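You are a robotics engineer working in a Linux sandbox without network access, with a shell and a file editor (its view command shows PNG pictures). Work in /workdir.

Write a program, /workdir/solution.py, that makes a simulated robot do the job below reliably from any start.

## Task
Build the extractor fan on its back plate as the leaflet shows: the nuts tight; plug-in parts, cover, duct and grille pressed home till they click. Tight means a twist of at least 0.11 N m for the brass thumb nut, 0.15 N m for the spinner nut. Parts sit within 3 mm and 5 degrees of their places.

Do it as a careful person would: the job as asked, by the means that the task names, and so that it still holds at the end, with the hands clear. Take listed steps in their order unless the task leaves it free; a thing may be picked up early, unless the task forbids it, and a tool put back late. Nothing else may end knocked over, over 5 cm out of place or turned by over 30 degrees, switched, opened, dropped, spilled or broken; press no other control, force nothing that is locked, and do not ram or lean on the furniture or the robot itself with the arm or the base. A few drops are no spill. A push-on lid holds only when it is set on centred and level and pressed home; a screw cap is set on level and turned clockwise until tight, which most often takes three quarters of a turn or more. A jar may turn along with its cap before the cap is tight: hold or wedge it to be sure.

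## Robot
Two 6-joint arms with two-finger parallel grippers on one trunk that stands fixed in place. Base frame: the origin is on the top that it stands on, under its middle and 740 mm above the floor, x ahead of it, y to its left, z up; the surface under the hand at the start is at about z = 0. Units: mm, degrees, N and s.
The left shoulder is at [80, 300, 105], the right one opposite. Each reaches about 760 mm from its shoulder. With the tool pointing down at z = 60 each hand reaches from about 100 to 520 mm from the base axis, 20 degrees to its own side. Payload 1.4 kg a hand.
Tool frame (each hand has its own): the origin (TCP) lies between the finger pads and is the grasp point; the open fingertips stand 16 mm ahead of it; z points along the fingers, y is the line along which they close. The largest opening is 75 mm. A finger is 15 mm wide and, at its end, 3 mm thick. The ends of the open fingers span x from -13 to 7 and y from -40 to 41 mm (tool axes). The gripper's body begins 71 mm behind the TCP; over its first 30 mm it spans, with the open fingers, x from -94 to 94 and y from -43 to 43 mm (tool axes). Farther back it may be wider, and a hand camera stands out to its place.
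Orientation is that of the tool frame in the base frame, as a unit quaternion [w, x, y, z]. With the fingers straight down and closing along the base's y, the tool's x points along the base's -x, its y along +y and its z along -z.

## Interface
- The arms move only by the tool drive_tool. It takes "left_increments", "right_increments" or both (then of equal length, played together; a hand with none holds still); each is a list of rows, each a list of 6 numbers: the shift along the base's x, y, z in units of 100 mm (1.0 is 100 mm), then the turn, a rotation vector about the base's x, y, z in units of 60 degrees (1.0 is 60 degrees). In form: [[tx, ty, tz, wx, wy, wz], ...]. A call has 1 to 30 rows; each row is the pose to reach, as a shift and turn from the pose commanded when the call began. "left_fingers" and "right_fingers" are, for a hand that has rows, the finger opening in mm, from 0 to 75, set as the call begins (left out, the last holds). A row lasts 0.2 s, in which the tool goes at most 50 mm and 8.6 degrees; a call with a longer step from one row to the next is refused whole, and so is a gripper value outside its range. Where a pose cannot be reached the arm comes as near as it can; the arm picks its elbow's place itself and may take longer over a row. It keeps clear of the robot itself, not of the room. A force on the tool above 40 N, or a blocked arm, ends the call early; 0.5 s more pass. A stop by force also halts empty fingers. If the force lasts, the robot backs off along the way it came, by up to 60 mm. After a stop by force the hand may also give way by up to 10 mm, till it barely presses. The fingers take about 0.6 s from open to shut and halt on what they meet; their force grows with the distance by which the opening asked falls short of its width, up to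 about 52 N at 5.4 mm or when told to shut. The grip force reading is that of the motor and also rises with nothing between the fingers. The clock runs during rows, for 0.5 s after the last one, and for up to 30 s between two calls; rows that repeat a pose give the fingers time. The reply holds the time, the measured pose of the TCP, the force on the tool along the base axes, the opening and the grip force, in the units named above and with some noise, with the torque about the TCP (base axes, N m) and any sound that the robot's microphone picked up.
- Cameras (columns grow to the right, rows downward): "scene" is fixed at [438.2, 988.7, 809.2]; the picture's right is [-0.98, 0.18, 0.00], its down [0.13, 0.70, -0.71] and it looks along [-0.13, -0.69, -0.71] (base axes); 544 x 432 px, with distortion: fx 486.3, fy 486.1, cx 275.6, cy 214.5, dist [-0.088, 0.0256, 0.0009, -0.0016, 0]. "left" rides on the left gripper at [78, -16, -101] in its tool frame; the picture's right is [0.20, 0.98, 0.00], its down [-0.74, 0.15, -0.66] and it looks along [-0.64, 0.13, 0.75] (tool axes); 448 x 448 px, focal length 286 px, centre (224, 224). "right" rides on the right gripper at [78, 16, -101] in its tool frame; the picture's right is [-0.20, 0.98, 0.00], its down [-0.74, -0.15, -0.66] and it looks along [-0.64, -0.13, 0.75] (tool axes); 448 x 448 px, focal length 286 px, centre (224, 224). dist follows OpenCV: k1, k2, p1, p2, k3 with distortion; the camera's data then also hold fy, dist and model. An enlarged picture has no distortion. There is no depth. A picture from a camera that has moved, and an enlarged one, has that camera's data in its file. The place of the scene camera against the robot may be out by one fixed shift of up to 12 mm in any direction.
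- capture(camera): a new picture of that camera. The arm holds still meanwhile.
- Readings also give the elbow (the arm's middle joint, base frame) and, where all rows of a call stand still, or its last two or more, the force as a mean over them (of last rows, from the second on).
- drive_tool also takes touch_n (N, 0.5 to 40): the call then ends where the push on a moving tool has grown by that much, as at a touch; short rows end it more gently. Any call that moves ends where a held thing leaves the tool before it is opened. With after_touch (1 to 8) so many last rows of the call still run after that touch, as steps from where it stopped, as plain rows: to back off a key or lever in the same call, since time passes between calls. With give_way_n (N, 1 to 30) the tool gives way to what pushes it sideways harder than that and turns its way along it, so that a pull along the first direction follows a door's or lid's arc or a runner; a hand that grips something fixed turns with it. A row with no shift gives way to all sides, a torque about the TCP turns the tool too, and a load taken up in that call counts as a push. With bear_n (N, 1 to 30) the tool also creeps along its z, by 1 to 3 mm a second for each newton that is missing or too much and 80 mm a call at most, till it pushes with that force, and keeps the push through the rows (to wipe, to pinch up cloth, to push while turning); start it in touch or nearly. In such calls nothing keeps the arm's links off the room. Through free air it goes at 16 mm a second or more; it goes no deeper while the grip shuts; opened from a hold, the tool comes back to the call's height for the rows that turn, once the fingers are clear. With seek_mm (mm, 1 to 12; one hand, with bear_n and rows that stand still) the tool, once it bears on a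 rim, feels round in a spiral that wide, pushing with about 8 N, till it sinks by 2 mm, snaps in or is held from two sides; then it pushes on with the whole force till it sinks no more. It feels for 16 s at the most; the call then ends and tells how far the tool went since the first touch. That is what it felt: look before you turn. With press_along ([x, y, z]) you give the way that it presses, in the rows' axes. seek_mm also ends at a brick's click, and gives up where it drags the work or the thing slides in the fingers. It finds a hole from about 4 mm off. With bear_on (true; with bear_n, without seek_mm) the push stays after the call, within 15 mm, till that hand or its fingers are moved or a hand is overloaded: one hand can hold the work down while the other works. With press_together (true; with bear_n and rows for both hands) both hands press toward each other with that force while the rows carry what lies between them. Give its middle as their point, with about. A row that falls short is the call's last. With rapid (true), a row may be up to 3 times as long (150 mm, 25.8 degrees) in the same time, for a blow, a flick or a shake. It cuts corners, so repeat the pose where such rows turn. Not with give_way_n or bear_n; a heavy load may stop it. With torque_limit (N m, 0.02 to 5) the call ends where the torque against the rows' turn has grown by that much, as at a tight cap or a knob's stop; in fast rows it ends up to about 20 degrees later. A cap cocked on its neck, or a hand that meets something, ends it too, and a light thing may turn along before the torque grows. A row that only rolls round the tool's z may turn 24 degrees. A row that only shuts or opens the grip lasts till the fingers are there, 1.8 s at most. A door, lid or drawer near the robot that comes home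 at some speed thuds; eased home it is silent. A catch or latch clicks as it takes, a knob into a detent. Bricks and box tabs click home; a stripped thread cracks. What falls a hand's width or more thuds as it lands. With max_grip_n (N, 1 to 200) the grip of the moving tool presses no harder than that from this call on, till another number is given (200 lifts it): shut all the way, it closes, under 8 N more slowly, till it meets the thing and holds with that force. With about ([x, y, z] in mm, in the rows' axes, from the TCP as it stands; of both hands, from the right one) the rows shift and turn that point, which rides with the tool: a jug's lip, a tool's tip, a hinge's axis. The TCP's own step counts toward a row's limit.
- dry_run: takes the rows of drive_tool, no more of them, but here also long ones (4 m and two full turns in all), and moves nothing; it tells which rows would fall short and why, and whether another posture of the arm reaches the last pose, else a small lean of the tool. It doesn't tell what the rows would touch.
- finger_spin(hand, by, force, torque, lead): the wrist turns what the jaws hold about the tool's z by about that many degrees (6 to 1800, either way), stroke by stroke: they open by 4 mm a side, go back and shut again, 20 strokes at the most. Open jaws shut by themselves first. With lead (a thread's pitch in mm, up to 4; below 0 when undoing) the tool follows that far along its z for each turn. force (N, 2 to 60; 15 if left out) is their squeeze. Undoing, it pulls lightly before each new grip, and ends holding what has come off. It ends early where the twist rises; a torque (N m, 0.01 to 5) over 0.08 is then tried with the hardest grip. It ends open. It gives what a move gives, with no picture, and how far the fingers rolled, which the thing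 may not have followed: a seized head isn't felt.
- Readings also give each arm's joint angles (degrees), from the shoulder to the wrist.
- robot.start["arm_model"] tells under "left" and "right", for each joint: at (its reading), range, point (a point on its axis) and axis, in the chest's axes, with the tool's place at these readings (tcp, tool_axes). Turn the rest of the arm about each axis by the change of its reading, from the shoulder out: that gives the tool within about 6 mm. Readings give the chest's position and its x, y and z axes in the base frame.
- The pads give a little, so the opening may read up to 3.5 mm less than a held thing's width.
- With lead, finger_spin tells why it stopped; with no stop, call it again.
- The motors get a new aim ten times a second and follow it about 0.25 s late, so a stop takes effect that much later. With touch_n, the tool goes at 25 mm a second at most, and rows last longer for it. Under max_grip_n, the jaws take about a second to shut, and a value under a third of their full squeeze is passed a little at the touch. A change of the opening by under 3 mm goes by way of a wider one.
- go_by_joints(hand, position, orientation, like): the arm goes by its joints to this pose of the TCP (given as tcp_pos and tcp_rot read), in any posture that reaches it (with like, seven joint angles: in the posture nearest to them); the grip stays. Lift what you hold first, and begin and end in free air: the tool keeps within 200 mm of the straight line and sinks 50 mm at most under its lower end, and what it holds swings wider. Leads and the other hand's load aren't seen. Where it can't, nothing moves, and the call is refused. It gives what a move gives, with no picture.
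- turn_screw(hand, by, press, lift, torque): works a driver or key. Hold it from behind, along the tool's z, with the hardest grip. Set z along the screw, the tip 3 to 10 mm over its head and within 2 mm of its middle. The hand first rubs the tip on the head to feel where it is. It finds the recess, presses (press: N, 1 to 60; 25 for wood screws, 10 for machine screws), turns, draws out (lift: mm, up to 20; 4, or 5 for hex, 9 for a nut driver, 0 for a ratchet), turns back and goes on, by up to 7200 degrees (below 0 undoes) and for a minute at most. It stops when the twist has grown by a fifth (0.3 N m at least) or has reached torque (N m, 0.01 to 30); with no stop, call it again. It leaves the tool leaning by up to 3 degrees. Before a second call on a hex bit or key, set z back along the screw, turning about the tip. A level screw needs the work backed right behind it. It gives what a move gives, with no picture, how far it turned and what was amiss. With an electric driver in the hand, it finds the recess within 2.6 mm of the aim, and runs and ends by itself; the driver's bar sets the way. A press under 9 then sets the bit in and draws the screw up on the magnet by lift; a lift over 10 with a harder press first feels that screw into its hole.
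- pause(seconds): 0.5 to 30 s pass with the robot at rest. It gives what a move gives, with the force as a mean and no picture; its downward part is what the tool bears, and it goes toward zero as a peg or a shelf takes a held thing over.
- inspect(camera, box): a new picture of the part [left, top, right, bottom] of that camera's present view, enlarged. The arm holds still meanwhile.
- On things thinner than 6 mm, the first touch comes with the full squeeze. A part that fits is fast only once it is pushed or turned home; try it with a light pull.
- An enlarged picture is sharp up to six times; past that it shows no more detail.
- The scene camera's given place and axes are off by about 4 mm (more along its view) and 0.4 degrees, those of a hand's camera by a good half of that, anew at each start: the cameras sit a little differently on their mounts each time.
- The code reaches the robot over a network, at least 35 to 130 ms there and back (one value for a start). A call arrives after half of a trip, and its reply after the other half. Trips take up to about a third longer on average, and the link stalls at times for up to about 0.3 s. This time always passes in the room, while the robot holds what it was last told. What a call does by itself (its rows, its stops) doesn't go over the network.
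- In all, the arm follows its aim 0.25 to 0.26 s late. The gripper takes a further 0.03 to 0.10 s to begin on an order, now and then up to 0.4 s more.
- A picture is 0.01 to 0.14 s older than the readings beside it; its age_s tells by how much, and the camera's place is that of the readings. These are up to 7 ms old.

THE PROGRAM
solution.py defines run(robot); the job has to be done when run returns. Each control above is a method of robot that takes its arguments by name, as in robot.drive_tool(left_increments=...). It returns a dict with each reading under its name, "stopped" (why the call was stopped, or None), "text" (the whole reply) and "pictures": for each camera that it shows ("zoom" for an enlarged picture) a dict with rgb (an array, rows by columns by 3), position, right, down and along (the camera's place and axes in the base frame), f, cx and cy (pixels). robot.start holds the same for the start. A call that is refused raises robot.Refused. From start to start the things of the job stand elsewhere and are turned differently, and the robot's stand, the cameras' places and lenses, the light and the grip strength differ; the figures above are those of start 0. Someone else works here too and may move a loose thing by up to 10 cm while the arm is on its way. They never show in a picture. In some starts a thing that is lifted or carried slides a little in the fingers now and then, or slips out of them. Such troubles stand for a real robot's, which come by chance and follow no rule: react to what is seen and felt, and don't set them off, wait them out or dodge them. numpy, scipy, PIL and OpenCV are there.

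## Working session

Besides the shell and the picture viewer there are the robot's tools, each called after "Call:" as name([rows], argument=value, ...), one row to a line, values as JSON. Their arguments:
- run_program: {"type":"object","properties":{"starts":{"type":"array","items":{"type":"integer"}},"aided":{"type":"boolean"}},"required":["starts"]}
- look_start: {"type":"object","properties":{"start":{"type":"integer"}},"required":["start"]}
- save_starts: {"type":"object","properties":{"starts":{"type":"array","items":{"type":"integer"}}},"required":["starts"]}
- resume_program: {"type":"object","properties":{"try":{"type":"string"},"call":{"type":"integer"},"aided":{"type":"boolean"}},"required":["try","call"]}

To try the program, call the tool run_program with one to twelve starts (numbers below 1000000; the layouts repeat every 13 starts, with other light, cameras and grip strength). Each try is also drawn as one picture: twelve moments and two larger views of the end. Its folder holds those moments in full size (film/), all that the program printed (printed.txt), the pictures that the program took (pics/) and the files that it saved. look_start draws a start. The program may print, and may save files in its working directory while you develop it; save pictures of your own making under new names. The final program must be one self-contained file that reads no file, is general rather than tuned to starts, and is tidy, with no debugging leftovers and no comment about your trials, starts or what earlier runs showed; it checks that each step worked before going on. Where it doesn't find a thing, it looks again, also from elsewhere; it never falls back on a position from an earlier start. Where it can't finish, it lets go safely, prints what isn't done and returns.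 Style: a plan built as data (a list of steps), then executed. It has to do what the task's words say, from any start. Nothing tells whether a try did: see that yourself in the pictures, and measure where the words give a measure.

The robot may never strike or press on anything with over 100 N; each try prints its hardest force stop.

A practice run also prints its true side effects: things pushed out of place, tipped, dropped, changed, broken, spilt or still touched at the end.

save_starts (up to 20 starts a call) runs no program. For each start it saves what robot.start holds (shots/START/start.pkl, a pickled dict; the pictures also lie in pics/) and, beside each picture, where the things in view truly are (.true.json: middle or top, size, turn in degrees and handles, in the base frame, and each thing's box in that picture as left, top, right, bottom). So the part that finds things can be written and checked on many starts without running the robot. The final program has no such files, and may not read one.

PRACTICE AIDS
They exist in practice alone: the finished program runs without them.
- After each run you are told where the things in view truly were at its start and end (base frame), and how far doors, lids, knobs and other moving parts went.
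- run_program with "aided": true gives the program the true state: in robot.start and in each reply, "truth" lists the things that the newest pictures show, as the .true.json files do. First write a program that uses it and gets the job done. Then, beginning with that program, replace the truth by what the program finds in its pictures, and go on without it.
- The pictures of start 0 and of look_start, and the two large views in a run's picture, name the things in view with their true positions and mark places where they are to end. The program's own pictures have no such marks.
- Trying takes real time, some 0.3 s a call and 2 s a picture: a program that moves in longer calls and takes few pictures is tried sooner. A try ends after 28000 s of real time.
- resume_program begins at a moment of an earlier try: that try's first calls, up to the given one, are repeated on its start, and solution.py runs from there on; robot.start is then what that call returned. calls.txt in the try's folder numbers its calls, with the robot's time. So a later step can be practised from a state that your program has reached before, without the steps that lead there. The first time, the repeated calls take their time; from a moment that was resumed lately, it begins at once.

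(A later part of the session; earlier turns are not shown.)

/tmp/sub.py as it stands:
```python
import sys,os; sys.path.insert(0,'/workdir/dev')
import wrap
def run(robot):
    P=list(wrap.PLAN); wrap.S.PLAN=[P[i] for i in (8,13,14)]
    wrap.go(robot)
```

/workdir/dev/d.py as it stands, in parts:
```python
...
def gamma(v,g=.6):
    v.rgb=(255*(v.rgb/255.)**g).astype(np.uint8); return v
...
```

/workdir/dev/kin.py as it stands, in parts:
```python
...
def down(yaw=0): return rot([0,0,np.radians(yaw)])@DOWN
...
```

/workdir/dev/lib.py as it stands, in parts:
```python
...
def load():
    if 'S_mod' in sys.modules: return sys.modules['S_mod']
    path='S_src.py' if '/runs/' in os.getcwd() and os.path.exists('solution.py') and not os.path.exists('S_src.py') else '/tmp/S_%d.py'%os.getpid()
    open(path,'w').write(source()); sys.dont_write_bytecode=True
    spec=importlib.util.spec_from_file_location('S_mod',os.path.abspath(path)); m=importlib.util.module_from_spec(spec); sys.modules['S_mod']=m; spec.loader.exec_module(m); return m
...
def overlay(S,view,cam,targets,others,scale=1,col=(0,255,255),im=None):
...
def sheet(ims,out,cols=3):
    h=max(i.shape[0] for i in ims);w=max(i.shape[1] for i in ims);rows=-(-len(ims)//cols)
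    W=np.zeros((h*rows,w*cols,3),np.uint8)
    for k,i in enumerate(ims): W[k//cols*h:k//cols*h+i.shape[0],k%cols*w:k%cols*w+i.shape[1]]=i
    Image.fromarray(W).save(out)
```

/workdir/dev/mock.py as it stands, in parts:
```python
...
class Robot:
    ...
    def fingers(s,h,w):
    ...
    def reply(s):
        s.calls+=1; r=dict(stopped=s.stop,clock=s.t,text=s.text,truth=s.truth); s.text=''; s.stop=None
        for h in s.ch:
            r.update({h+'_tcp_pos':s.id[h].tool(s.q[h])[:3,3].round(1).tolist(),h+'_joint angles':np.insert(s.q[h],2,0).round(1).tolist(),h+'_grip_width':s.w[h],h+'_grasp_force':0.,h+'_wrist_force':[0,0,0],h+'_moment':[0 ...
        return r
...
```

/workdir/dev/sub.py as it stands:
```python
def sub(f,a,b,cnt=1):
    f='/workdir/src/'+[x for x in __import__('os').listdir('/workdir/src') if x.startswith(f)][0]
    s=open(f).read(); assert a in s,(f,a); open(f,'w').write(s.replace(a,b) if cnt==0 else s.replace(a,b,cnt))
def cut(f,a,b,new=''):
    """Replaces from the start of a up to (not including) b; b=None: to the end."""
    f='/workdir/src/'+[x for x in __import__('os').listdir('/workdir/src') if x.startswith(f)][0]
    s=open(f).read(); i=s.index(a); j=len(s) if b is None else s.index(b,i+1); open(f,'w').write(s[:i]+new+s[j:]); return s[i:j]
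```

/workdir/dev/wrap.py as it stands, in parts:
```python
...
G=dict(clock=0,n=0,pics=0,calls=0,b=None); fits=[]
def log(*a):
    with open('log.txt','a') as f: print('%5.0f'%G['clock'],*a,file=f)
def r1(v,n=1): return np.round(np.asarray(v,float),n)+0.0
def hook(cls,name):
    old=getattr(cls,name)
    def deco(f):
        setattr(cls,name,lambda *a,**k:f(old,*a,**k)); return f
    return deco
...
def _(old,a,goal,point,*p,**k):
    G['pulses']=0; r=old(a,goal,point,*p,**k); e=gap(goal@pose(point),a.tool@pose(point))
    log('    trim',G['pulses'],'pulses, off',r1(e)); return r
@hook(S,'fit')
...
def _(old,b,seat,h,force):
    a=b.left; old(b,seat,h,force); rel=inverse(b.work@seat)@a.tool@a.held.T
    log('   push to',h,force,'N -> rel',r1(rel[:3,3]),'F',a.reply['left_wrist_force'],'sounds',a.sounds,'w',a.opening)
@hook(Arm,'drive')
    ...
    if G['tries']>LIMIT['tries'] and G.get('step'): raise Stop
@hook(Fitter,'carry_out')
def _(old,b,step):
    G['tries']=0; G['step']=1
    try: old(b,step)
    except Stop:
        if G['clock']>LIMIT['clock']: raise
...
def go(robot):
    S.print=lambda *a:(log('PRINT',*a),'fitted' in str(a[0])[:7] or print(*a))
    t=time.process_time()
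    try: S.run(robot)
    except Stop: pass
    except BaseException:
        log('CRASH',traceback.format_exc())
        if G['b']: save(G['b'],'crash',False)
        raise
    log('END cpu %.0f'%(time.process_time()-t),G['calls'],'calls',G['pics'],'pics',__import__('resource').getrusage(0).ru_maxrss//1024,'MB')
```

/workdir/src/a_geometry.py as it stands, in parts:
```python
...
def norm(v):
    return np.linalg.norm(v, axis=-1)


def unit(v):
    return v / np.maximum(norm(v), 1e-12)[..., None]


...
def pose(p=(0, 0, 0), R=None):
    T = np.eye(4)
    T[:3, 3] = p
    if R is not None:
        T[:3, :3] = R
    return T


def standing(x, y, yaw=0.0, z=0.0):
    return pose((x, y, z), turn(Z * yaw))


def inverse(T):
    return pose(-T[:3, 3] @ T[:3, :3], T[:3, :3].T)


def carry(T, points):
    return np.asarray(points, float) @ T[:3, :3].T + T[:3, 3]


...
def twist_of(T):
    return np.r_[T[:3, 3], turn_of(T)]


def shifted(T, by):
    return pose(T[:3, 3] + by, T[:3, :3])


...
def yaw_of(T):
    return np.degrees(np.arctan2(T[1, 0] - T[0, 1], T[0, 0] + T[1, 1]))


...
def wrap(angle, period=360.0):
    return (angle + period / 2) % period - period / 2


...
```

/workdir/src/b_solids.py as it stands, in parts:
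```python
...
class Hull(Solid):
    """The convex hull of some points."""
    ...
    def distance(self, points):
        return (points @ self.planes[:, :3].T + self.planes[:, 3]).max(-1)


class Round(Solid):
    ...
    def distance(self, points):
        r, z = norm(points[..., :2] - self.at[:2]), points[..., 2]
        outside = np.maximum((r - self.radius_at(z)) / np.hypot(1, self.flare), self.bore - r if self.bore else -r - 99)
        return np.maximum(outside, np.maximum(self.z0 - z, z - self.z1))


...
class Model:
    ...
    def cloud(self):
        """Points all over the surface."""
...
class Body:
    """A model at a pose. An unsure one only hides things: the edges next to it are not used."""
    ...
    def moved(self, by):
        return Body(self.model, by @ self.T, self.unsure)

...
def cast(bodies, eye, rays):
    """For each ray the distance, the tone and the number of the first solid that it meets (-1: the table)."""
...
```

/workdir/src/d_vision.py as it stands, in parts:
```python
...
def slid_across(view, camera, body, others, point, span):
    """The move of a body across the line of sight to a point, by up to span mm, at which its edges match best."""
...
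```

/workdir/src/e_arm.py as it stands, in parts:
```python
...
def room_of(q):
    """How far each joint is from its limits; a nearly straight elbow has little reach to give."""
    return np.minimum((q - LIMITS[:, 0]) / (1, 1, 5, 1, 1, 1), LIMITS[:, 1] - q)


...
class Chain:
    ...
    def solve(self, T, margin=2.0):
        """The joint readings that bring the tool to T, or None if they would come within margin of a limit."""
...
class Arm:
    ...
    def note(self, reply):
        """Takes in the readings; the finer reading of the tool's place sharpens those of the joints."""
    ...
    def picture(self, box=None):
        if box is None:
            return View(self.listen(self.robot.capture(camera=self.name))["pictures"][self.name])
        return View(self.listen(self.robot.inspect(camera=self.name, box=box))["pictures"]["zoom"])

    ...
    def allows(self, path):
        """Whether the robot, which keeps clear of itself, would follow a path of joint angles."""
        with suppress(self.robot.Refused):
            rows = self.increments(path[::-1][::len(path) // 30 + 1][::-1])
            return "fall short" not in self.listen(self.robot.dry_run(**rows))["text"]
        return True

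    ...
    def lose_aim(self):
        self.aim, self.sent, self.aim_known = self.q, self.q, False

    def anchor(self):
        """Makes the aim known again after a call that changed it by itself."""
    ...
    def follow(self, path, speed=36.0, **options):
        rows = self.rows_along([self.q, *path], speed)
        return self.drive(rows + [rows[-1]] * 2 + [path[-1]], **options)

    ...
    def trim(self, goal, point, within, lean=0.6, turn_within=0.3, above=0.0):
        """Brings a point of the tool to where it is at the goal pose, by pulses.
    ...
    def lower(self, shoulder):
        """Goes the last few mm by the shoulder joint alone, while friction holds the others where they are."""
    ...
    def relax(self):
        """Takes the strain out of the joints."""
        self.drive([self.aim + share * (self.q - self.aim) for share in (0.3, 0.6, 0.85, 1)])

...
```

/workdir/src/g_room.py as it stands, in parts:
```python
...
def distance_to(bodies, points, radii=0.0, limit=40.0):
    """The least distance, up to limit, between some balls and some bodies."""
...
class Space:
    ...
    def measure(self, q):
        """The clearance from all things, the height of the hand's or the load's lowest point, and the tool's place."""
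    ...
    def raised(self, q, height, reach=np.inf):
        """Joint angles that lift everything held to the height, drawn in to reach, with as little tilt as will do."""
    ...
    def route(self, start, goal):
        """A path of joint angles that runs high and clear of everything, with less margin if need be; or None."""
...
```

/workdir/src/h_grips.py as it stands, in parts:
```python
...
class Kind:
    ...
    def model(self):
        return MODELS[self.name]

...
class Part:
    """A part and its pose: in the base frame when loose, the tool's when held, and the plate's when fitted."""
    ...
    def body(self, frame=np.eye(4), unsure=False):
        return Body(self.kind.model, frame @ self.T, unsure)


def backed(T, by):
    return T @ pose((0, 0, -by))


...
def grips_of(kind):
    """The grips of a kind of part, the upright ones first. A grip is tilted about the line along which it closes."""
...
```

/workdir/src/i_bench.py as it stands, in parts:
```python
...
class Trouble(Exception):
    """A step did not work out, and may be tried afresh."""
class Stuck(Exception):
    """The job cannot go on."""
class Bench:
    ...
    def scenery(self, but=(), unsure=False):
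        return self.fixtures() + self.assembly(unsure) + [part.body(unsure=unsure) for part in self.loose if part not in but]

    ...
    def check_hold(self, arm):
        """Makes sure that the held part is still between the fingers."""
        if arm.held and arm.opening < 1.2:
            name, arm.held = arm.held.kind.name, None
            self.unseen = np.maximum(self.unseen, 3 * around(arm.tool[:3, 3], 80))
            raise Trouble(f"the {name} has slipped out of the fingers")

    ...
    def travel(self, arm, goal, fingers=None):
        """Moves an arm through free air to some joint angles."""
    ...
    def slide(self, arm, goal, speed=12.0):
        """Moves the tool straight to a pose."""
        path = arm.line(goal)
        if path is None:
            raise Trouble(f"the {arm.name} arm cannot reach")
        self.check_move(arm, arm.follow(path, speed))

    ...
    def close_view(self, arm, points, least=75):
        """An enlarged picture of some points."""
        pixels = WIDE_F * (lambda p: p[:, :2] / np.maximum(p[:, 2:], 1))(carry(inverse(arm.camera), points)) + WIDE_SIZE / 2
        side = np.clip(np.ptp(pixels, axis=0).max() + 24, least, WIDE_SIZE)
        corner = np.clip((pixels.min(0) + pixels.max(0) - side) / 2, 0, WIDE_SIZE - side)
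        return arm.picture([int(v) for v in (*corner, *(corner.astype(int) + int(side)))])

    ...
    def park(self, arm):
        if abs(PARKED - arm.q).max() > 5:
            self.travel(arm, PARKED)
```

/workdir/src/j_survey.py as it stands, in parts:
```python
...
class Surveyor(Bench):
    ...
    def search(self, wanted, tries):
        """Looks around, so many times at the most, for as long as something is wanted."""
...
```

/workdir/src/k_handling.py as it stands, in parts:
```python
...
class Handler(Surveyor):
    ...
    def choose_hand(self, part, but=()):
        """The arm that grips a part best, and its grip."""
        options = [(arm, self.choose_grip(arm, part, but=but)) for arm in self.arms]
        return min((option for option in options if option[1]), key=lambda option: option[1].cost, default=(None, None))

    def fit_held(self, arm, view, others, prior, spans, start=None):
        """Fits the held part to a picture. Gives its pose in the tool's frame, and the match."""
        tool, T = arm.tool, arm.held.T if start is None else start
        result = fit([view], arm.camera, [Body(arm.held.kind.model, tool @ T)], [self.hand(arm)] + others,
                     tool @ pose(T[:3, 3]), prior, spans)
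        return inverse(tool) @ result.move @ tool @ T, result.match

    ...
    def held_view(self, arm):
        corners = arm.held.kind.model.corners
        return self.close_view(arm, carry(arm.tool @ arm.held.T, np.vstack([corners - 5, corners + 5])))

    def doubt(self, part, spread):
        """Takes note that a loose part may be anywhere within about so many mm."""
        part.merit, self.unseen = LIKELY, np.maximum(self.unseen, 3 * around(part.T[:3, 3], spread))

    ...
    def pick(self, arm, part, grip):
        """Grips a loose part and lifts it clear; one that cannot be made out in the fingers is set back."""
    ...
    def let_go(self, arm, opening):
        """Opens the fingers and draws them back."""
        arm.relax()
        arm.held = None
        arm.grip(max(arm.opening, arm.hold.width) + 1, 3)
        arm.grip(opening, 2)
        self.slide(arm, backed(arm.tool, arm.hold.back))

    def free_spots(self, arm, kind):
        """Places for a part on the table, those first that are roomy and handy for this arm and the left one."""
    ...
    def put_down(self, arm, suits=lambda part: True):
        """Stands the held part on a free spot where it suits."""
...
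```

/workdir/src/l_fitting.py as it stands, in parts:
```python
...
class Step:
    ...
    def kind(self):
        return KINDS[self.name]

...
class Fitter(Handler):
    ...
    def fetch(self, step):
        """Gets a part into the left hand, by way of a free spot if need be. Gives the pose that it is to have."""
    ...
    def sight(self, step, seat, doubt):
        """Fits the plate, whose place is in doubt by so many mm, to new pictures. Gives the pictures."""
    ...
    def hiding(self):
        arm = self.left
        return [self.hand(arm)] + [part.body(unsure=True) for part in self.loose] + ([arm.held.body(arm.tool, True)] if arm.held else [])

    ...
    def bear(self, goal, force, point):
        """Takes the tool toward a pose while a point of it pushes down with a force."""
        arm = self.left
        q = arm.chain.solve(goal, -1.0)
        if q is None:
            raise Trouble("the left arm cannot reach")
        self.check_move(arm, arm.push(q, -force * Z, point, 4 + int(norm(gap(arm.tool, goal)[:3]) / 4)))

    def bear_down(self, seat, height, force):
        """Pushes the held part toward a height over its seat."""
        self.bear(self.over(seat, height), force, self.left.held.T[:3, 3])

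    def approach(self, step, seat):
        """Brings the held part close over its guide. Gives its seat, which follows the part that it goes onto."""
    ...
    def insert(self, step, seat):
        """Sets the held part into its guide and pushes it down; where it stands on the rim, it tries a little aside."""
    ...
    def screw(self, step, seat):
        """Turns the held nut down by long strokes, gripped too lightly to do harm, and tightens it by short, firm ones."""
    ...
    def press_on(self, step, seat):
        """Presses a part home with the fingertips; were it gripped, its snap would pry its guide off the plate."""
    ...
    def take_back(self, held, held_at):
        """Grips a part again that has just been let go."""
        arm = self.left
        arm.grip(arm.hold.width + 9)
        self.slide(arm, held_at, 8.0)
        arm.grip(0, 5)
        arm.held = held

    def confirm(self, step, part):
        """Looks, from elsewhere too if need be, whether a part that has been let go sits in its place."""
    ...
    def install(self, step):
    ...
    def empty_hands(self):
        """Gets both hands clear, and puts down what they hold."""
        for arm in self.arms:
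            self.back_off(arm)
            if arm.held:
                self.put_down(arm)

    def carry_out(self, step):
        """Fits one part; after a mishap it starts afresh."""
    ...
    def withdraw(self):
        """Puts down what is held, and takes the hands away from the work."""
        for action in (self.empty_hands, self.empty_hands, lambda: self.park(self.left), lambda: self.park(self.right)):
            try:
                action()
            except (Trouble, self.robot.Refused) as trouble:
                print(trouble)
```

```bash
cd /workdir; cat > /tmp/e2.py <<'EOF'
import sys; sys.path.insert(0,'/workdir/dev')
from sub import sub,cut
sub('e','''        self.note(robot.start)
        self.lose_aim()
''','''        self.note(robot.start)
        self.home = self.aim = self.sent = self.q
        self.aim_known = False
''')
cut('k','''# Ways in which a part may have slid''','''    def choose_hand(self''','''# Ways in which a part may have slid or swung between the fingers.
SLIPS = np.array([[x, 0, z, 0, swing, 0.0] for x, z, swing in
                  ((0, 0, 0), (0, 5, 0), (0, -4, 0), (5, 0, 0), (-5, 0, 0), (0, 0, 8), (0, 0, -8), (0, 10, 0), (0, 15, 0))])
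PINCH = np.array([0, 0, TIP - 4])
POOR = 0.35  # A model that matches a picture less well than this is not where the thing is.


def by_cost(options, *costs):
    """Yields options of finite cost, the cheapest first. Their costs add up, and are reckoned only as they are needed."""
    queue = [(0.0, k, 0) for k in range(len(options))]
    while queue:
        total, k, stage = heappop(queue)
        if stage == len(costs):
            yield options[k]
        elif (total := total + costs[stage](options[k])) < np.inf:
            heappush(queue, (total, k, stage + 1))


def posture_cost(chain, q):
    """Grows as joints come near their limits, and as the hand comes near the foot of an arm."""
    hand = carry(chain.tool(q), [(-22, 0, -76), (-66, 0, -95)])
    feet = np.c_[np.full(2, 60), 300 * np.sign(hand[:, 1]), np.minimum(hand[:, 2], 92)]
    return np.maximum(0, 10 - room_of(q)).sum() + abs(q[5]) / 25 + 2 * max(0, 145 - norm(hand - feet).min())


def way_cost(space, poses, least):
    """The cost of passing through some poses of the tool; infinite if one is out of reach or has too little room."""
    joints = [space.arm.chain.solve(T, 3.0) for T in poses]
    if any(q is None for q in joints):
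        return np.inf
    clear = np.inf
    for q in joints:
        clear = min(clear, space.measure(q)[0])
        if clear < least:
            return np.inf
    return max(posture_cost(space.arm.chain, q) for q in joints) + 40 / (clear + 1)


class Handler(Surveyor):
    """Picks parts up and puts them down."""

    def __init__(self, robot):
        super().__init__(robot)
        self.failed_grips = []

    def grip_cost(self, arm, part, grip, but=(), least=3.0):
        """The cost of a grip where the part stands: room, the camera's sight of the part, and failures with its like."""
        poses = [grip.on(part.T, grip.back * share) for share in (0, 0.5, 1)]
        space = self.space(arm, grip.opening, [part, *but], False)
        cost = way_cost(space, poses, least)
        if cost == np.inf:
            return cost
        eye = carry(poses[-1], arm.chain.mount[:3, 3])
        sights = carry(part.T, part.kind.model.cloud[::5]) - eye
        hidden = (cast(space.bodies, eye, unit(sights))[0] < norm(sights) - 2).mean()
        alike = sum(hand is arm and norm(gap(T, poses[0])) < 25 for hand, T in self.failed_grips)
        return cost + 120 * hidden ** 2 + 20 * alike

    def choose_grip(self, arm, part, onward=lambda grip: 0.0, but=()):
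        """The best grip on a loose part, or None; onward tells the cost of what is to follow with a grip."""
        def own_cost(grip):
            return grip.cost if arm.chain.solve(grip.on(part.T), 3.0) is not None and grip.fits else np.inf

        grips = by_cost(grips_of(part.kind), own_cost, onward, lambda grip: self.grip_cost(arm, part, grip, but))
        refusals = 0
        for grip in grips:
            before, at = (arm.chain.solve(grip.on(part.T, back)) for back in (grip.back, 0))
            space = replace(self.space(arm, grip.opening, [part, *but]), load=Body(part.kind.model, inverse(grip.T)))
            away = space.route(before, PARKED)
            if away and arm.allows([*np.linspace(arm.q, PARKED, 12), *away[::-1], before, at]):
                return grip
            refusals += 1 if away else 8
            if refusals > 30:
                break
        return None

''')
cut('k','''    def fit_held(self''','''    def held_view(self''','''    def fit_held(self, arm, view, others, prior, spans, slip=SLIPS[0]):
        """Fits the held part to a picture, as if it had slipped so. Gives its pose in the tool's frame, and the match."""
        tool = arm.tool
        result = fit([view], arm.camera, [arm.held.body(tool)], [self.hand(arm)] + others, tool @ pose(PINCH), prior, spans, slip)
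        return inverse(tool) @ result.move @ tool @ arm.held.T, result.match

    def watch_held(self, arm, view, others):
        """Follows the held part if it has crept, slid or swung between the fingers. Gives how well it matches the picture."""
        self.check_hold(arm)
        held = arm.held
        match = self.fit_held(arm, view, others, [0.01] * 6, [0.8])[1]
        for share, gain, prior, spans, slips in ((0.7, 0.1, [0.2, 0.2, 0.2, 0.2, 0.5, 0.2], [1.5, 1, 0.6], SLIPS[:1]),
                                                 (0.6, 0.25, [1, 0.5, 3, 0.5, 5, 0.5], [4, 2.5, 1.5, 1, 0.6], SLIPS)):
            if match < share * held.merit:
                T, better = max((self.fit_held(arm, view, others, prior, spans, slip) for slip in slips), key=lambda fit: fit[1])
                if better > match + gain:
                    held.T, match = T, better
        return match

''')
sub('k','''        else:
            self.doubt(part, 70)
        self.notice''','''        elif result.count > 20:
            self.doubt(part, 70)
        self.notice''')
sub('k','''        arm.lower(arm.trim(grip.on(T), np.array([0, 0, TIP - 4]), 0.6, lean=0.7, turn_within=1.0, above=2.0))
''','''        shoulder = arm.trim(grip.on(T), PINCH, 0.6, lean=0.7, turn_within=1.0, above=2.0)
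        if norm((carry(arm.tool, PINCH) - carry(grip.on(T), PINCH))[:2]) > 4:
            self.failed_grips.append((arm, grip.on(part.T)))
            raise Trouble(f"the fingers do not get to the {part.kind.name}")
        arm.lower(shoulder)
''')
sub('k','''        arm.hold, taken_at = grip, arm.tool
''','''        arm.hold, arm.taken_from, taken_at = grip, part.T, arm.tool
''')
sub('k','[3, 1.5, 2, 0.7, 1.5, 1.5], [4, 2.5, 1.5, 1, 0.6])[0]','[3, 1.5, 2, 0.7, 1.5, 1.5], [4, 2.5, 2, 1.5, 1, 1, 0.6, 0.6])[0]')
cut('k','''    def free_spots(self''','''    def put_down(self''','''    def free_spots(self, arm, kind):
        """Places for a part on the table, those first that are roomy and handy for this arm and the left one."""
        radius, height = kind.model.high[1:]
        things, merits, spots = self.scenery(), {}, []
        for x, y in product(range(100, 601, 20), range(-300, 561, 20)):
            points = np.array([[x, y, 4.0], [x, y, 20.0]])
            awkward = sum(weight * max(0, abs(norm(points[0] - hand.chain.base) - 320) - 70)
                          for hand, weight in ((self.left, 0.4), (arm, 0.2)))
            if awkward < 100 and self.table.distance(points[0] - 50 * Z) < -20:
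                room = distance_to(things, points, radius, 70 + height / 3)
                if room > 15 + height / 4:
                    merits[x, y] = room - awkward - abs(y - 100) / 30
        for x, y in sorted(merits, key=merits.get, reverse=True):
            if all(norm(spot - (x, y)) > 35 for spot in spots):
                spots.append(np.array([x, y]))
        return spots

    def landing(self, arm, T):
        """The tool's poses before and as it stands the held part at T."""
        return [backed(T @ inverse(arm.held.T), back) for back in (arm.hold.back, 0)]

    def choose_spot(self, arm, suits):
        """The held part as it would stand on the best free spot where it suits, or else on any."""
        space = replace(self.space(arm, arm.hold.opening, loaded=False), floor=-np.inf)
        spots = self.free_spots(arm, arm.held.kind)[:60] + [arm.taken_from[:2, 3]]
        for test, least in ((suits, 8.0), (lambda part: True, 3.0)):
            for spot in spots:
                places = [standing(*spot, yaw_of(arm.taken_from) + yaw) for yaw in range(0, 360, 15)]
                for T in islice(by_cost(places, lambda T: way_cost(space, self.landing(arm, T), least)), 4):
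                    part, (before, at) = Part(arm.held.kind, T, 0.7), map(arm.chain.solve, self.landing(arm, T))
                    if test(part) and self.way(arm, before, beyond=[at]):
                        return part
        raise Trouble(f"there is no free spot for the {arm.held.kind.name}")

''')
sub('k','''        self.travel(arm, arm.chain.solve(backed(part.T @ inverse(held.T), grip.back), 1.0))
''','''        self.travel(arm, arm.chain.solve(self.landing(arm, part.T)[0]))
''')
sub('k','''        goal = part.T @ inverse(held.T)
        if way_cost(self.space(arm, grip.opening), [goal], 2.0) == np.inf:''','''        goal = self.landing(arm, part.T)[1]
        if way_cost(replace(self.space(arm, grip.opening), floor=-np.inf), [goal], 1.0) == np.inf:''')
sub('k','''        self.pick(arm, part, grip)
        self.put_down(arm, suits)''','''        self.pick(arm, part, grip)
        self.park(arm)
        self.put_down(arm, suits)''')
# --- survey
sub('j','''    def survey(self):
        """Finds the plate, the leaflet and the parts, keeping out of the room that has not been seen yet."""
        for arm in self.arms:
            arm.anchor()
            arm.follow([self.space(arm).raised(arm.q, 140, 300), PARKED], fingers=10)
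''','''    def draw_in(self):
        """Lifts the hands from where they start, and parks them."""
        for arm in self.arms:
            arm.anchor()
            arm.follow([self.space(arm).raised(arm.q, 140, 300), PARKED], fingers=10)

    def known_table(self):
        """The part of the table that lies between the things on it."""
        points = [body.T[:3, 3] for body in self.scenery(but=[part for part in self.loose if part.merit < SURE])]
        points += list(carry(self.plate, PLATE.solids[0].corners))
        return Hull([(x, y, z) for x, y, _ in points for z in (-100, 0)], TABLE, step=99)

    def survey(self):
        """Finds the plate, the leaflet and the parts, keeping out of the room that has not been seen yet."""
''')
sub('j','''        self.unknown = []
''','''        self.unknown, self.table = [], self.known_table()
''')
EOF
python /tmp/e2.py; python --version; python - <<'EOF'
import json,numpy as np
for l in range(13):
    t=json.load(open(f'/workdir/shots/{l}/pics/000_scene.true.json'))['things']
    print(l,[(x['centre'][:2],x['yaw']) for x in t if 'leaflet' in x['name']], json.load(open('/workdir/dev/plates.json'))[str(l)] if isinstance(json.load(open('/workdir/dev/plates.json')),dict) else json.load(open('/workdir/dev/plates.json'))[l])
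EOF
```

```text
Python 3.13.15
0 [([657.0, -66.0], -135.0)] [420.0, 159.0, -135]
1 [([718.0, 271.0], -92.0)] [370.0, 311.0, -90]
2 [([597.0, -116.0], -131.0)] [396.0, 135.0, -135]
3 [([587.0, -204.0], -131.0)] [430.0, 104.0, -135]
4 [([711.0, 186.0], -89.0)] [379.0, 219.0, -90]
5 [([714.0, 187.0], -88.0)] [382.0, 118.0, -90]
6 [] [386.0, 216.0, -90]
7 [([628.0, -166.0], -139.0)] [422.0, 97.0, -135]
8 [([711.0, 171.0], -92.0)] [381.0, 212.0, -90]
9 [([620.0, -186.0], -137.0)] [435.0, 93.0, -135]
10 [([685.0, -112.0], -138.0)] [461.0, 140.0, -135]
11 [([716.0, 203.0], -90.0)] [388.0, 215.0, -90]
12 [([600.0, -76.0], -134.0)] [429.0, 168.0, -135]
```

```bash
cd /workdir; cat > /tmp/e3.py <<'EOF'
import sys; sys.path.insert(0,'/workdir/dev')
from sub import sub,cut
sub('l','''PRESSES = (4, 8, 12, 17, 24)  # N
''','''LIGHT_PRESSES, HARD_PRESSES = (4, 8, 12), (17, 24)  # N

# Large parts that latch in one exact place. Once fitted they show where the plate is, much of which they hide.
LANDMARKS = ("cover", "duct")
''')
sub('l','''    def stroke_range(self, step):''','''    def __init__(self, robot):
        super().__init__(robot)
        self.buttons = {}  # For each latched part in plain reach: the hand's pose over it and the point to press.

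    @property
    def catches(self):
        """How many more catches hold than did as this attempt at a step began."""
        return self.left.catches + self.right.catches

    def stroke_range(self, step):''')
cut('l','''    def sight(self, step, seat, doubt):''','''    def hiding(self):''','''    def sight(self, step, seat, doubt):
        """Fits the plate, whose place is in doubt by so many mm, to new pictures. Gives the pictures."""
        arm = self.left
        corners, entry = step.kind.model.corners, self.work @ seat @ pose(Z * step.entry)
        points = carry(entry, corners * (1, 1, 0)), carry(arm.tool @ arm.held.T if arm.held else self.work @ seat, corners)
        views = [arm.picture(), self.close_view(arm, np.vstack(points))]
        marks = [part for part in self.fitted if part.kind.name in LANDMARKS]
        bodies = [Body(PLATE, self.work)] + [part.body(self.work) for part in marks]
        others = self.hiding() + [part.body(self.work, True) for part in self.fitted if part not in marks]
        found = fit(views, arm.camera, bodies, others, entry, doubt * np.repeat([1, 0.2], 3), [2 * doubt, 1.5, 1.2, 0.8])
        if found.match < 0.65:
            slid = slid_across(views[0], arm.camera, bodies[0], bodies[1:] + others, bodies[0].middle, 15)
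            again = fit(views, arm.camera, bodies, others, entry, np.repeat([6, 1], 3), [7, 5, 3, 2, 1.2, 0.8],
                        twist_of(inverse(entry) @ slid @ entry))
            found = again if again.match > found.match + 0.03 else found
        if found.match < 0.5:
            raise Trouble("the back plate cannot be made out")
        self.work = found.move @ self.work
        if arm.held:
            assembly = [Body(PLATE, self.work)] + [part.body(self.work) for part in self.fitted]
            if self.watch_held(arm, views[1], assembly) < POOR / 2:
                raise Trouble(f"the {step.name} cannot be made out in the fingers")
        return views

''')
cut('l','''        if step.finish == "pressed":
            for force in PRESSES:''','''        for height in sorted(''','''        if step.finish == "pressed":
            for force in LIGHT_PRESSES:
                self.bear_down(seat, 0, force)
                if self.catches > 0:
                    return True
            self.left.relax()
            self.sight(step, seat, 0.8)
            return self.height(seat) < step.entry / 2 - 0.5
''')
sub('l','''            arm.sounds.clear()
''','')
cut('l','''    def press_on(self, step, seat):''','''    def take_back(self''','''    def press_on(self, button, wanted):
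        """Presses with the fingertips on a point in the plate's frame, harder till so many catches have taken."""
        arm, above = self.left, self.left.tool
        tips = np.array(min(([x, 0, TIP] for x in (FINGER[0][1], 7)), key=lambda tip: above[2, :3] @ tip))
        touching = shifted(above, carry(self.work, button) - carry(above, tips))
        arm.grip(2)
        self.slide(arm, shifted(touching, 6 * Z), 6.0)
        for force in LIGHT_PRESSES + HARD_PRESSES:
            if force in LIGHT_PRESSES or self.catches < wanted:
                self.bear(touching, force, tips)
        arm.relax()
        self.slide(arm, above, 8.0)

    def secure(self):
        """Presses the latched parts home again if a catch has been heard to let go."""
        for step, (above, button) in self.buttons.items():
            if self.catches < 0:
                self.work = self.plate
                self.travel(self.left, self.left.chain.solve(shifted(self.plate @ above, 10 * Z), 0.5), 20)
                self.sight(step, step.seat, 2.0)
                self.press_on(button, -1)
        self.left.catches = self.right.catches = 0

    def latch(self, step, part, held, held_at):
        """Makes sure that a part that has just been let go has clicked home; else it is taken out again."""
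        arm = self.left
        button = carry(inverse(self.work) @ held_at, PINCH) * (1, 1, 0) + (step.at[2] + step.kind.model.high[2]) * Z
        if self.catches < 1:
            self.press_on(button, 1)
        if self.catches < 1:
            self.take_back(held, held_at)
            raise Trouble(f"the {step.name} does not click home")
        arm.catches -= 1
        self.fitted.append(part)
        self.buttons = {other: (above, point) for other, (above, point) in self.buttons.items()
                        if step.kind.model.distance(carry(inverse(part.T), point)) > 3}
        self.buttons[step] = inverse(self.work) @ arm.tool, button

''')
cut('l','''    def install(self, step):''','''    def empty_hands(self):''','''    def install(self, step):
        """Carries out a step of the plan."""
        arm = self.left
        self.secure()
        seat = self.approach(step, self.fetch(step))
        self.insert(step, seat)
        held, held_at = arm.held, arm.tool
        part = Part(step.kind, seat @ standing(0, 0, yaw_of(inverse(self.work @ seat) @ held_at @ held.T)))
        if step.finish == "screwed":
            self.screw(step, seat)
        self.let_go(arm, arm.hold.width + 9)
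        if step.finish.endswith("pressed"):
            self.latch(step, replace(part, T=seat), held, held_at)
        else:
            self.confirm(step, part)

''')
cut('l','''    def carry_out(self, step):''','''    def withdraw(self):''','''    def persist(self, action, *arguments):
        """Carries out an action; after a mishap it starts afresh."""
        for _ in range(8):
            try:
                self.empty_hands()
                return action(*arguments)
            except (Trouble, self.robot.Refused) as trouble:
                print(f"Trying again: {trouble}.")
        raise Stuck("there have been too many mishaps")

''')
sub('m','''        fitter.survey()
        while left_to_do:
            fitter.carry_out(left_to_do[0])
            print("fitted:", left_to_do.pop(0).name)
''','''        fitter.draw_in()
        fitter.persist(fitter.survey)
        while left_to_do:
            fitter.persist(fitter.install, left_to_do[0])
            print("Fitted:", left_to_do.pop(0).name)
        fitter.persist(fitter.secure)
''')
EOF
python /tmp/e3.py; python - <<'EOF'
s=open('/workdir/dev/wrap.py').read()
s=s.replace("'sounds',a.sounds","'catches',b.catches")
s=s.replace("""@hook(Fitter,'carry_out')
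def _(old,b,step):
    G['tries']=0; G['step']=1
    try: old(b,step)
""","""@hook(Arm,'allows')
def _(old,a,path):
    r=old(a,path)
    if not r: log('    guard refuses',a.name,r1(path[-1],0))
    return r
@hook(Fitter,'press_on')
def _(old,b,button,wanted):
    old(b,button,wanted); log('   press_on',r1(button),'catches',b.catches)
@hook(Fitter,'persist')
def _(old,b,action,*a):
    if not a: return old(b,action)
    G['tries']=0; G['step']=1; step=a[0]
    try: old(b,action,step)
""")
s=s.replace("'fitted' in str(a[0])[:7]","'Fitted' in str(a[0])[:7]")
s=s.replace("log('    trim',G['pulses'],'pulses, off',r1(e))","log('    trim',G['pulses'],'pulses, off',r1(e),*(('droop',r1(a.droop)) if a.droop.any() else ()))")
open('/workdir/dev/wrap.py','w').write(s)
s=open('/workdir/dev/mock.py').read(); print(s[:3000])
EOF
```

```text
"""Offline stand-in for the robot: kinematics, dead bands, ray-cast pictures. Catches crashes only."""
import sys,json,runpy,os,time; sys.path.insert(0,'/workdir/dev')
import lib,numpy as np,cv2; S=lib.load()
from scipy.spatial.transform import Rotation
NAMES={'motor grommet':'grommet','fan motor':'motor','impeller':'impeller','brass thumb nut':'thumb nut','spinner nut':'spinner nut','motor capacitor':'capacitor','timer module':'timer','damp sensor':'damp sensor','wiring cover':'cover','fan duct':'duct','fan grille':'grille'}
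def truth_bodies(truth):
    out=[]
    for t in truth:
        T=S.standing(*t['centre'][:2],t['yaw'])
        if 'leaflet' in t['name']: out.append(S.Body(S.LEAFLET,T))
        elif t['name'] in NAMES: out.append(S.Body(S.MODELS[NAMES[t['name']]],T@S.pose((0,-11*(t['name']=='fan motor'),0))))
    return out
class Robot:
    class Refused(Exception): pass
    def __init__(s,n,plate=(376,212,-92)):
        rng=np.random.default_rng(n); s.truth=json.load(open(f'/workdir/shots/{n%13}/pics/000_scene.true.json'))['things']
        s.bodies=truth_bodies(s.truth)+[S.Body(S.PLATE,S.standing(*plate)),S.Body(S.MAST,np.eye(4))]+[S.Body(S.ARM_FOOT,S.pose((60,y,0))) for y in(300,-300)]
        s.ch={h:S.Chain(h,S.FLAW_MEAN+rng.normal(size=21)*S.FLAW_SPREAD*.6) for h in('left','right')}; s.id={h:S.Chain(h) for h in s.ch}
        s.q={h:np.array([.6,24.7,76.4,79.1,89.2,.7]) for h in s.ch}; s.cmd={h:s.id[h].tool(s.q[h]) for h in s.ch}; s.w={h:75. for h in s.ch}; s.t=0; s.calls=0
        s.held={h:None for h in s.ch}; s.text=''; s.stop=None; s.plate=S.standing(*plate); s.clicked=set(); s.mz=0.05; s.rng=rng
        s.start=s.reply(); s.start["truth"]=s.truth
    def fingers(s,h,w):
        T=s.ch[h].tool(s.q[h]); tip=S.carry(T,(0,0,12))
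        if w==0 and not s.held[h]:
            for b in s.bodies:
                k=[k for k in S.KINDS.values() if k.model is b.model]
                if k and min(S.norm(S.carry(b.T,x.at)-tip) for x in k[0].holds)<11: s.held[h]=(b,S.inverse(T)@b.T,k[0]); s.w[h]=k[0].holds[0].width
        if w>0 and s.held[h]:
            b,_,k=s.held[h]; s.held[h]=None; rel=S.inverse(s.plate)@b.T
            st=[x for x in S.PLAN if x.kind is k and S.norm(rel[:2,3]-x.at[:2])<5]
            b.T=s.plate@S.standing(*st[0].at[:2],S.yaw_of(rel),st[0].at[2]) if st else S.standing(*b.T[:2,3],S.yaw_of(b.T))
        if not s.held[h]: s.w[h]=w
    def reply(s):
        s.calls+=1; r=dict(stopped=s.stop,clock=s.t,text=s.text,truth=s.truth); s.text=''; s.stop=None
        for h in s.ch:
            r.update({h+'_tcp_pos':s.id[h].tool(s.q[h])[:3,3].round(1).tolist(),h+'_joint angles':np.insert(s.q[h],2,0).round(1).tolist(),h+'_grip_width':s.w[h],h+'_grasp_force':0.,h+'_wrist_force':[0,0,0],h+'_moment':[0,0,s.mz]})
        return r
    def step(s,h,T):
        q=s.id[h].solve(T,-.01); assert q is not None,'row out of reach'
        e=q-s.q[h]; s.q[h]=s.q[h]+np.sign(e)*np.maximum(abs(e)-S.FRICTION,0); s.t+=.2
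        if s.held[h]:
      
```

```bash
cd /workdir; cat > /tmp/e4.py <<'EOF'
import sys; sys.path.insert(0,'/workdir/dev')
from sub import sub,cut
sub('l','''        self.buttons = {}  # For each latched part in plain reach: the hand's pose over it and the point to press.
''','''        self.buttons = {}  # For each latched part that lies open: the tool's pose, on the plate, that presses it.
''')
sub('l','''class Fitter(Handler):''','''def lowest_tip(T):
    """The point of the shut fingers, in the tool's frame, that stands lowest."""
    return np.array(min(([x, 0, TIP] for x in (FINGER[0][1], 7)), key=lambda tip: T[2, :3] @ tip))


class Fitter(Handler):''')
cut('l','''    def press_on(self, button''','''    def take_back(self''','''    def press_on(self, button, wanted):
        """Presses with the fingertips, harder till so many catches have taken."""
        arm, above, touching = self.left, self.left.tool, self.work @ button
        arm.grip(2)
        self.slide(arm, shifted(touching, 6 * Z), 6.0)
        for force in LIGHT_PRESSES + HARD_PRESSES:
            if force in LIGHT_PRESSES or self.catches < wanted:
                self.bear(touching, force, lowest_tip(touching))
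        arm.relax()
        self.slide(arm, above, 8.0)

    def secure(self):
        """Presses the latched parts home again if a catch has been heard to let go."""
        for step, button in self.buttons.items():
            poses = [shifted(self.plate @ button, height * Z) for height in (25, 6)]
            if self.catches < 0 and way_cost(self.space(self.left, 2), poses, 2.0) < np.inf:
                self.work = self.plate
                self.travel(self.left, self.left.chain.solve(poses[0]), 2)
                self.sight(step, step.seat, 2.0)
                self.press_on(button, -1)
        if self.catches < 0:
            print("A catch has let go, and has not taken again.")
        self.left.catches = self.right.catches = 0

    def latch(self, step, seat, held, held_at):
        """Makes sure that a part that has just been let go has clicked home; else it is taken out again."""
        grip = inverse(self.work) @ held_at
        top = carry(grip, PINCH) * (1, 1, 0) + carry(seat, step.kind.model.high) * Z
        button = shifted(grip, top - carry(grip, lowest_tip(grip)))
        if self.catches < 1:
            self.press_on(button, 1)
        if self.catches < 1:
            self.take_back(held, held_at)
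            raise Trouble(f"the {step.name} does not click home")
        self.left.catches -= 1
        self.fitted.append(Part(step.kind, seat))
        self.buttons = {other: T for other, T in self.buttons.items()
                        if step.kind.model.distance(carry(inverse(seat) @ T, lowest_tip(T))) > 3} | {step: button}

''')
sub('l','''        part = Part(step.kind, seat @ standing(0, 0, yaw_of(inverse(self.work @ seat) @ held_at @ held.T)))
''','')
sub('l','''            self.latch(step, replace(part, T=seat), held, held_at)
        else:
            self.confirm(step, part)
''','''            self.latch(step, seat, held, held_at)
        else:
            yaw = yaw_of(inverse(self.work @ seat) @ held_at @ held.T)
            self.confirm(step, Part(step.kind, seat @ standing(0, 0, yaw)))
''')
sub('m','DECK + 84.2), 18, 7.8','DECK + 84.2), 45, 7.8')
EOF
python /tmp/e4.py; sed -i "s/log('   press_on',r1(button),/log('   press_on',r1(button[:3,3]),/" dev/wrap.py; python - <<'EOF'
s=open('/workdir/dev/mock.py').read()
if 'def dry_run' not in s:
    s=s.replace("    def reply(s):","    def dry_run(s,**k): return dict(text='every row is in reach')\n    def reply(s):",1); open('/workdir/dev/mock.py','w').write(s)
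EOF
cat dev/d.py | head -30; grep -A14 "STEP 14" runs/040_start26/log.txt | grep -v "    look" | cut -c1-170 | head -30
```

```text
"""python dev/d.py RUN n1 n2 ... [-w]: draws dumps (close view only unless -w) to /tmp/d.png"""
from xlib import *
import glob,re
def files(run): return sorted([f for f in glob.glob(run+'/pics/*.png') if not os.path.basename(f).startswith('000_')],key=lambda f:int(os.path.basename(f).split('_')[0]))
def model(k): return {'plate':PLATE,'leaflet':LEAFLET}.get(k) or MODELS[k]
def load(run,n):
    d=pickle.load(open(f'{run}/d/{int(n):03d}.pkl','rb')); F=files(run); d['views']=[pic(F[k-1]) for k in d['pics']]
    d['bodies']=[Body(model(k),T) for k,T in d['targets']]; d['hand']=Body(hand_model(round(d['opening'])),d['tool'],True); return d
def gamma(v,g=.6):
    v.rgb=(255*(v.rgb/255.)**g).astype(np.uint8); return v
if __name__=='__main__':
    a=sys.argv[1:]; wide='-w' in a; raw='-r' in a; a=[x for x in a if x[0]!='-']; ims=[]; run=None
    for n in a:
        if not n.isdigit(): run='/workdir/runs/'+n; continue
        d=load(run,n)
        for v in d['views'] if wide else d['views'][-1:]:
            im=lib.overlay(S,gamma(v),d['cam'],[] if raw else d['bodies'],[d['hand']],1); im=cv2.resize(im,(448,448)); cv2.putText(im,n,(5,20),0,.7,(255,255,0),2); ims.append(im)
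    lib.sheet(ims,'/tmp/d.png',min(len(ims),4 if len(ims)>6 else 3))
```

```bash
cd /workdir; cat > /tmp/s1.py <<'EOF'
import sys; sys.path.insert(0,'/workdir/dev')
from xlib import *
import d as D,re,glob
for run in sorted(glob.glob('/workdir/runs/040_start*')):
    L=open(run+'/log.txt').read().split('\n'); step=None; n=0
    for l in L:
        m=re.search(r'STEP (\d+)',l)
        if m: step=int(m[1]); n=0
        m=re.search(r'sight.* d(\d+)',l)
        if m and step in(11,13,14) and n<(1 if step<14 else 3):
            n+=1
            d=D.load(run,m[1]); work=d['work']; st=PLAN[step]
            entry=work@st.seat@pose(Z*st.entry)
            marks=[(k,T) for k,T in d['fitted'] if k in LANDMARKS]
            bodies=[Body(PLATE,work)]+[Body(MODELS[k],work@T) for k,T in marks]
            others=[d['hand']]+[Body(MODELS[k],T,True) for k,T in d['loose']]+([Body(MODELS[d['held'][0]],d['tool']@d['held'][1],True)] if d['held'] else [])+[Body(MODELS[k],work@T,True) for k,T in d['fitted'] if k not in LANDMARKS]
            f=fit(d['views'],d['cam'],bodies,others,entry,2*np.repeat([1,.2],3),[4,1.5,1.2,.8])
            print(run[-2:],step,m[1],l[6:].split('jump')[0].split(' d')[0].strip(),'| new m %.2f'%f.match,f.count,np.round(gap(entry,f.move@entry),1),np.round(f.spread,2),[k[:4] for k,_ in marks])
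EOF
python /tmp/s1.py
```

```text
30 11 081 sight m 0.92 261 | new m 0.84 420 [-0.1  0.1  0.4 -0.1  0.  -0. ] [0.26 0.19 0.14 0.14 0.12 0.08] ['cove']
30 13 096 sight FAILED m 0.66 | new m 0.80 355 [-0.   0.1 -0.2 -0.1  0.1 -0. ] [0.07 0.16 0.19 0.24 0.11 0.09] ['cove']
30 13 100 sight m 0.81 246 | new m 0.88 355 [ 0.   0.1 -0.3 -0.1  0.1 -0. ] [0.07 0.11 0.18 0.23 0.11 0.08] ['cove']
30 14 110 sight m 0.85 56 | new m 0.68 265 [ 1.  -0.7 -2.4  0.5  0.2 -0.3] [0.25 0.18 0.2  0.13 0.13 0.19] ['cove', 'duct']
30 14 111 sight m 0.85 62 | new m 0.43 265 [ 2.3  0.3  0.2 -0.  -0.5 -0.5] [0.58 0.84 0.51 0.25 0.28 0.22] ['cove', 'duct']
30 14 112 sight FAILED m 0.48 | new m 0.71 192 [ 3.   1.3 -0.7  0.2 -0.6 -0.5] [0.67 1.19 0.5  0.3  0.32 0.19] ['cove', 'duct']
30 14 115 sight m 0.69 89 | new m 0.76 227 [ 0.6  0.4 -1.5  0.1 -0.  -0.2] [0.18 0.12 0.17 0.12 0.1  0.13] ['cove', 'duct']
30 14 116 sight m 0.91 52 | new m 0.51 279 [-0.8 -0.7 -1.4  0.4 -0.1 -0.5] [0.52 0.43 0.21 0.28 0.25 0.22] ['cove', 'duct']
30 14 117 sight m 0.83 55 | new m 0.41 266 [ 0.8  0.3 -0.6 -0.  -0.6 -0.4] [0.54 0.75 0.48 0.26 0.26 0.23] ['cove', 'duct']
30 14 121 sight m 0.59 100 | new m 0.73 248 [ 1.3  0.7 -1.6 -0.   0.3 -0.1] [0.16 0.12 0.17 0.1  0.09 0.13] ['cove', 'duct']
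30 14 122 sight m 0.70 95 | new m 0.80 186 [ 0.6  0.2 -1.3  0.1 -0.  -0. ] [0.5  0.56 0.19 0.23 0.25 0.15] ['cove', 'duct']
30 14 123 sight m 0.81 69 | new m 0.62 226 [ 3.6  0.5  0.5 -0.1 -0.4 -0.2] [0.47 0.51 0.17 0.28 0.22 0.15] ['cove', 'duct']
30 14 127 sight m 0.68 94 | new m 0.80 206 [ 0.3  0.1 -1.2  0.1 -0.  -0.3] [0.23 0.12 0.18 0.13 0.12 0.13] ['cove', 'duct']
30 14 128 sight m 0.91 56 | new m 0.62 255 [ 2.9  0.3 -1.1 -0.1  0.  -0.4] [0.32 0.11 0.22 0.1  0.15 0.23] ['cove', 'duct']
30 14 129 sight m 0.80 57 | new m 0.61 199 [ 3.  -0.3 -0.9  0.1 -0.7 -0.3] [0.66 0.55 0.35 0.26 0.31 0.22] ['cove', 'duct']
30 14 133 sight m 0.61 94 | new m 0.77 237 [ 0.1  1.3  0.8 -0.7 -0.1 -0.1] [0.18 0.11 0.16 0.1  0.1  0.13] ['cove', 'duct']
30 14 134 sight m 0.87 51 | new m 0.63 245 [ 1.  -1.3  2.2 -0.1 -0.1 -0.5] [0.21 0.13 0.2  0.1  0.11 0.2 ] ['cove', 'duct']
30 14 135 sight m 0.86 62 | new m 0.28 219 [ 0.5 -0.3  0.4  0.   0.1  0. ] [0.68 0.76 1.66 0.37 0.34 0.29] ['cove', 'duct']
31 11 135 sight m 0.96 361 | new m 0.90 510 [-0.2 -0.1  0.1  0.  -0.1 -0.1] [0.23 0.24 0.14 0.19 0.12 0.06] ['cove']
31 13 148 sight m 0.86 191 | new m 0.87 253 [-0.3 -0.1  0.3  0.1 -0.1 -0. ] [0.15 0.26 0.55 0.24 0.22 0.12] ['cove']
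31 14 155 sight m 0.89 114 | new m 0.84 204 [-0.2  0.4 -0.2 -0.2 -0.2 -0. ] [0.19 0.24 0.22 0.15 0.09 0.14] ['cove', 'duct']
31 14 156 sight m 0.88 109 | new m 0.84 215 [-0.3  0.5 -0.1 -0.2 -0.3 -0.1] [0.21 0.24 0.17 0.14 0.09 0.13] ['cove', 'duct']
31 14 157 sight m 0.85 102 | new m 0.87 231 [-0.1  0.7 -0.1 -0.3 -0.2 -0.2] [0.15 0.13 0.14 0.1  0.07 0.1 ] ['cove', 'duct']
32 11 116 sight m 0.86 579 | new m 0.87 586 [-0.1 -0.  -0.   0.  -0.  -0. ] [0.23 0.22 0.14 0.13 0.16 0.05] ['cove']
32 13 128 sight m 0.85 397 | new m 0.85 571 [ 0.1 -0.  -0.3  0.1  0.3  0. ] [0.07 0.08 0.16 0.19 0.13 0.07] ['cove']
32 14 138 sight m 0.81 86 | new m 0.87 179 [-1.6 -0.  -0.9  0.   0.3 -0.2] [0.39 0.46 0.16 0.19 0.18 0.13] ['cove', 'duct']
32 14 139 sight m 0.71 98 | new m 0.86 179 [-1.7 -0.1 -0.7  0.   0.1 -0.2] [0.4  0.44 0.15 0.18 0.18 0.13] ['cove', 'duct']
32 14 140 sight m 0.73 75 | new m 0.85 179 [-1.2  0.1 -0.6  0.1  0.1  0.1] [0.46 0.59 0.17 0.25 0.22 0.16] ['cove', 'duct']
33 11 079 sight m 0.93 493 | new m 0.92 516 [-0.  -0.   0.1  0.   0.   0. ] [0.16 0.19 0.16 0.12 0.1  0.08] ['cove']
34 11 070 sight m 0.89 579 | new m 0.89 586 [ 0. -0. -0.  0.  0.  0.] [0.2  0.19 0.14 0.11 0.14 0.05] ['cove']
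34 13 082 sight m 0.97 207 | new m 0.97 324 [ 0.   0.  -0.3 -0.   0.2 -0.1] [0.07 0.1  0.19 0.24 0.11 0.08] ['cove']
34 13 086 sight m 0.86 267 | new m 0.93 527 [ 0.   0.  -0.2 -0.   0.3 -0. ] [0.07 0.09 0.17 0.2  0.1  0.07] ['cove']
34 14 096 sight m 0.79 189 | new m 0.87 150 [ 0.1  0.2 -0.1 -0.1  0.1  0. ] [0.23 0.35 0.29 0.17 0.15 0.08] ['cove', 'duct']
34 14 097 sight m 0.80 178 | new m 0.86 139 [-0.  -0.2 -0.   0.1 -0.   0. ] [0.48 0.65 0.32 0.31 0.3  0.08] ['cove', 'duct']
34 14 098 sight m 0.73 183 | new m 0.86 147 [-0.2  0.1 -0.1 -0.  -0.1 -0. ] [0.53 0.59 0.35 0.28 0.32 0.08] ['cove', 'duct']
37 11 076 sight m 0.87 481 | new m 0.88 507 [-0.1  0.   0.1 -0.  -0.1 -0. ] [0.22 0.21 0.14 0.12 0.13 0.05] ['cove']
37 13 091 sight m 0.99 190 | new m 0.94 409 [ 0.2  0.1 -0.5  0.1  0.2  0.2] [0.09 0.09 0.19 0.23 0.15 0.11] ['cove']
37 14 101 sight m 0.87 97 | new m 0.81 208 [ 1.   0.2 -2.8  0.4 -0.2 -0.1] [0.52 0.5  0.18 0.22 0.25 0.14] ['cove', 'duct']
37 14 102 sight m 0.87 106 | new m 0.81 206 [ 0.9  0.4 -3.   0.3 -0.2 -0.1] [0.48 0.29 0.17 0.16 0.23 0.13] ['cove', 'duct']
37 14 103 sight m 0.83 103 | new m 0.81 210 [ 1.2  0.4 -3.1  0.3 -0.2 -0. ] [0.5  0.43 0.18 0.19 0.24 0.13] ['cove', 'duct']
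```

```bash
cd /workdir; cat > /tmp/s2.py <<'EOF'
import sys; sys.path.insert(0,'/workdir/dev')
from xlib import *
import d as D
ims=[]
for r,n in ((30,110),(30,116),(37,101)):
    run='/workdir/runs/040_start%d'%r
    d=D.load(run,n); work=d['work']; st=PLAN[14]
    entry=work@st.seat@pose(Z*st.entry)
    marks=[(k,T) for k,T in d['fitted'] if k in LANDMARKS]
    bodies=[Body(PLATE,work)]+[Body(MODELS[k],work@T) for k,T in marks]
    others=[d['hand']]+[Body(MODELS[k],T,True) for k,T in d['loose']]+([Body(MODELS[d['held'][0]],d['tool']@d['held'][1],True)] if d['held'] else [])+[Body(MODELS[k],work@T,True) for k,T in d['fitted'] if k not in LANDMARKS]
    f=fit(d['views'],d['cam'],bodies,others,entry,2*np.repeat([1,.2],3),[4,1.5,1.2,.8])
    for v in d['views']:
        im=lib.overlay(S,D.gamma(v,.8),d['cam'],[b.moved(f.move) for b in bodies],others,1); ims.append(cv2.resize(im,(560,560)))
lib.sheet(ims[0::2]+ims[1::2],'/tmp/d.png',3)
EOF
python /tmp/s2.py
```

```text
(no output)
```

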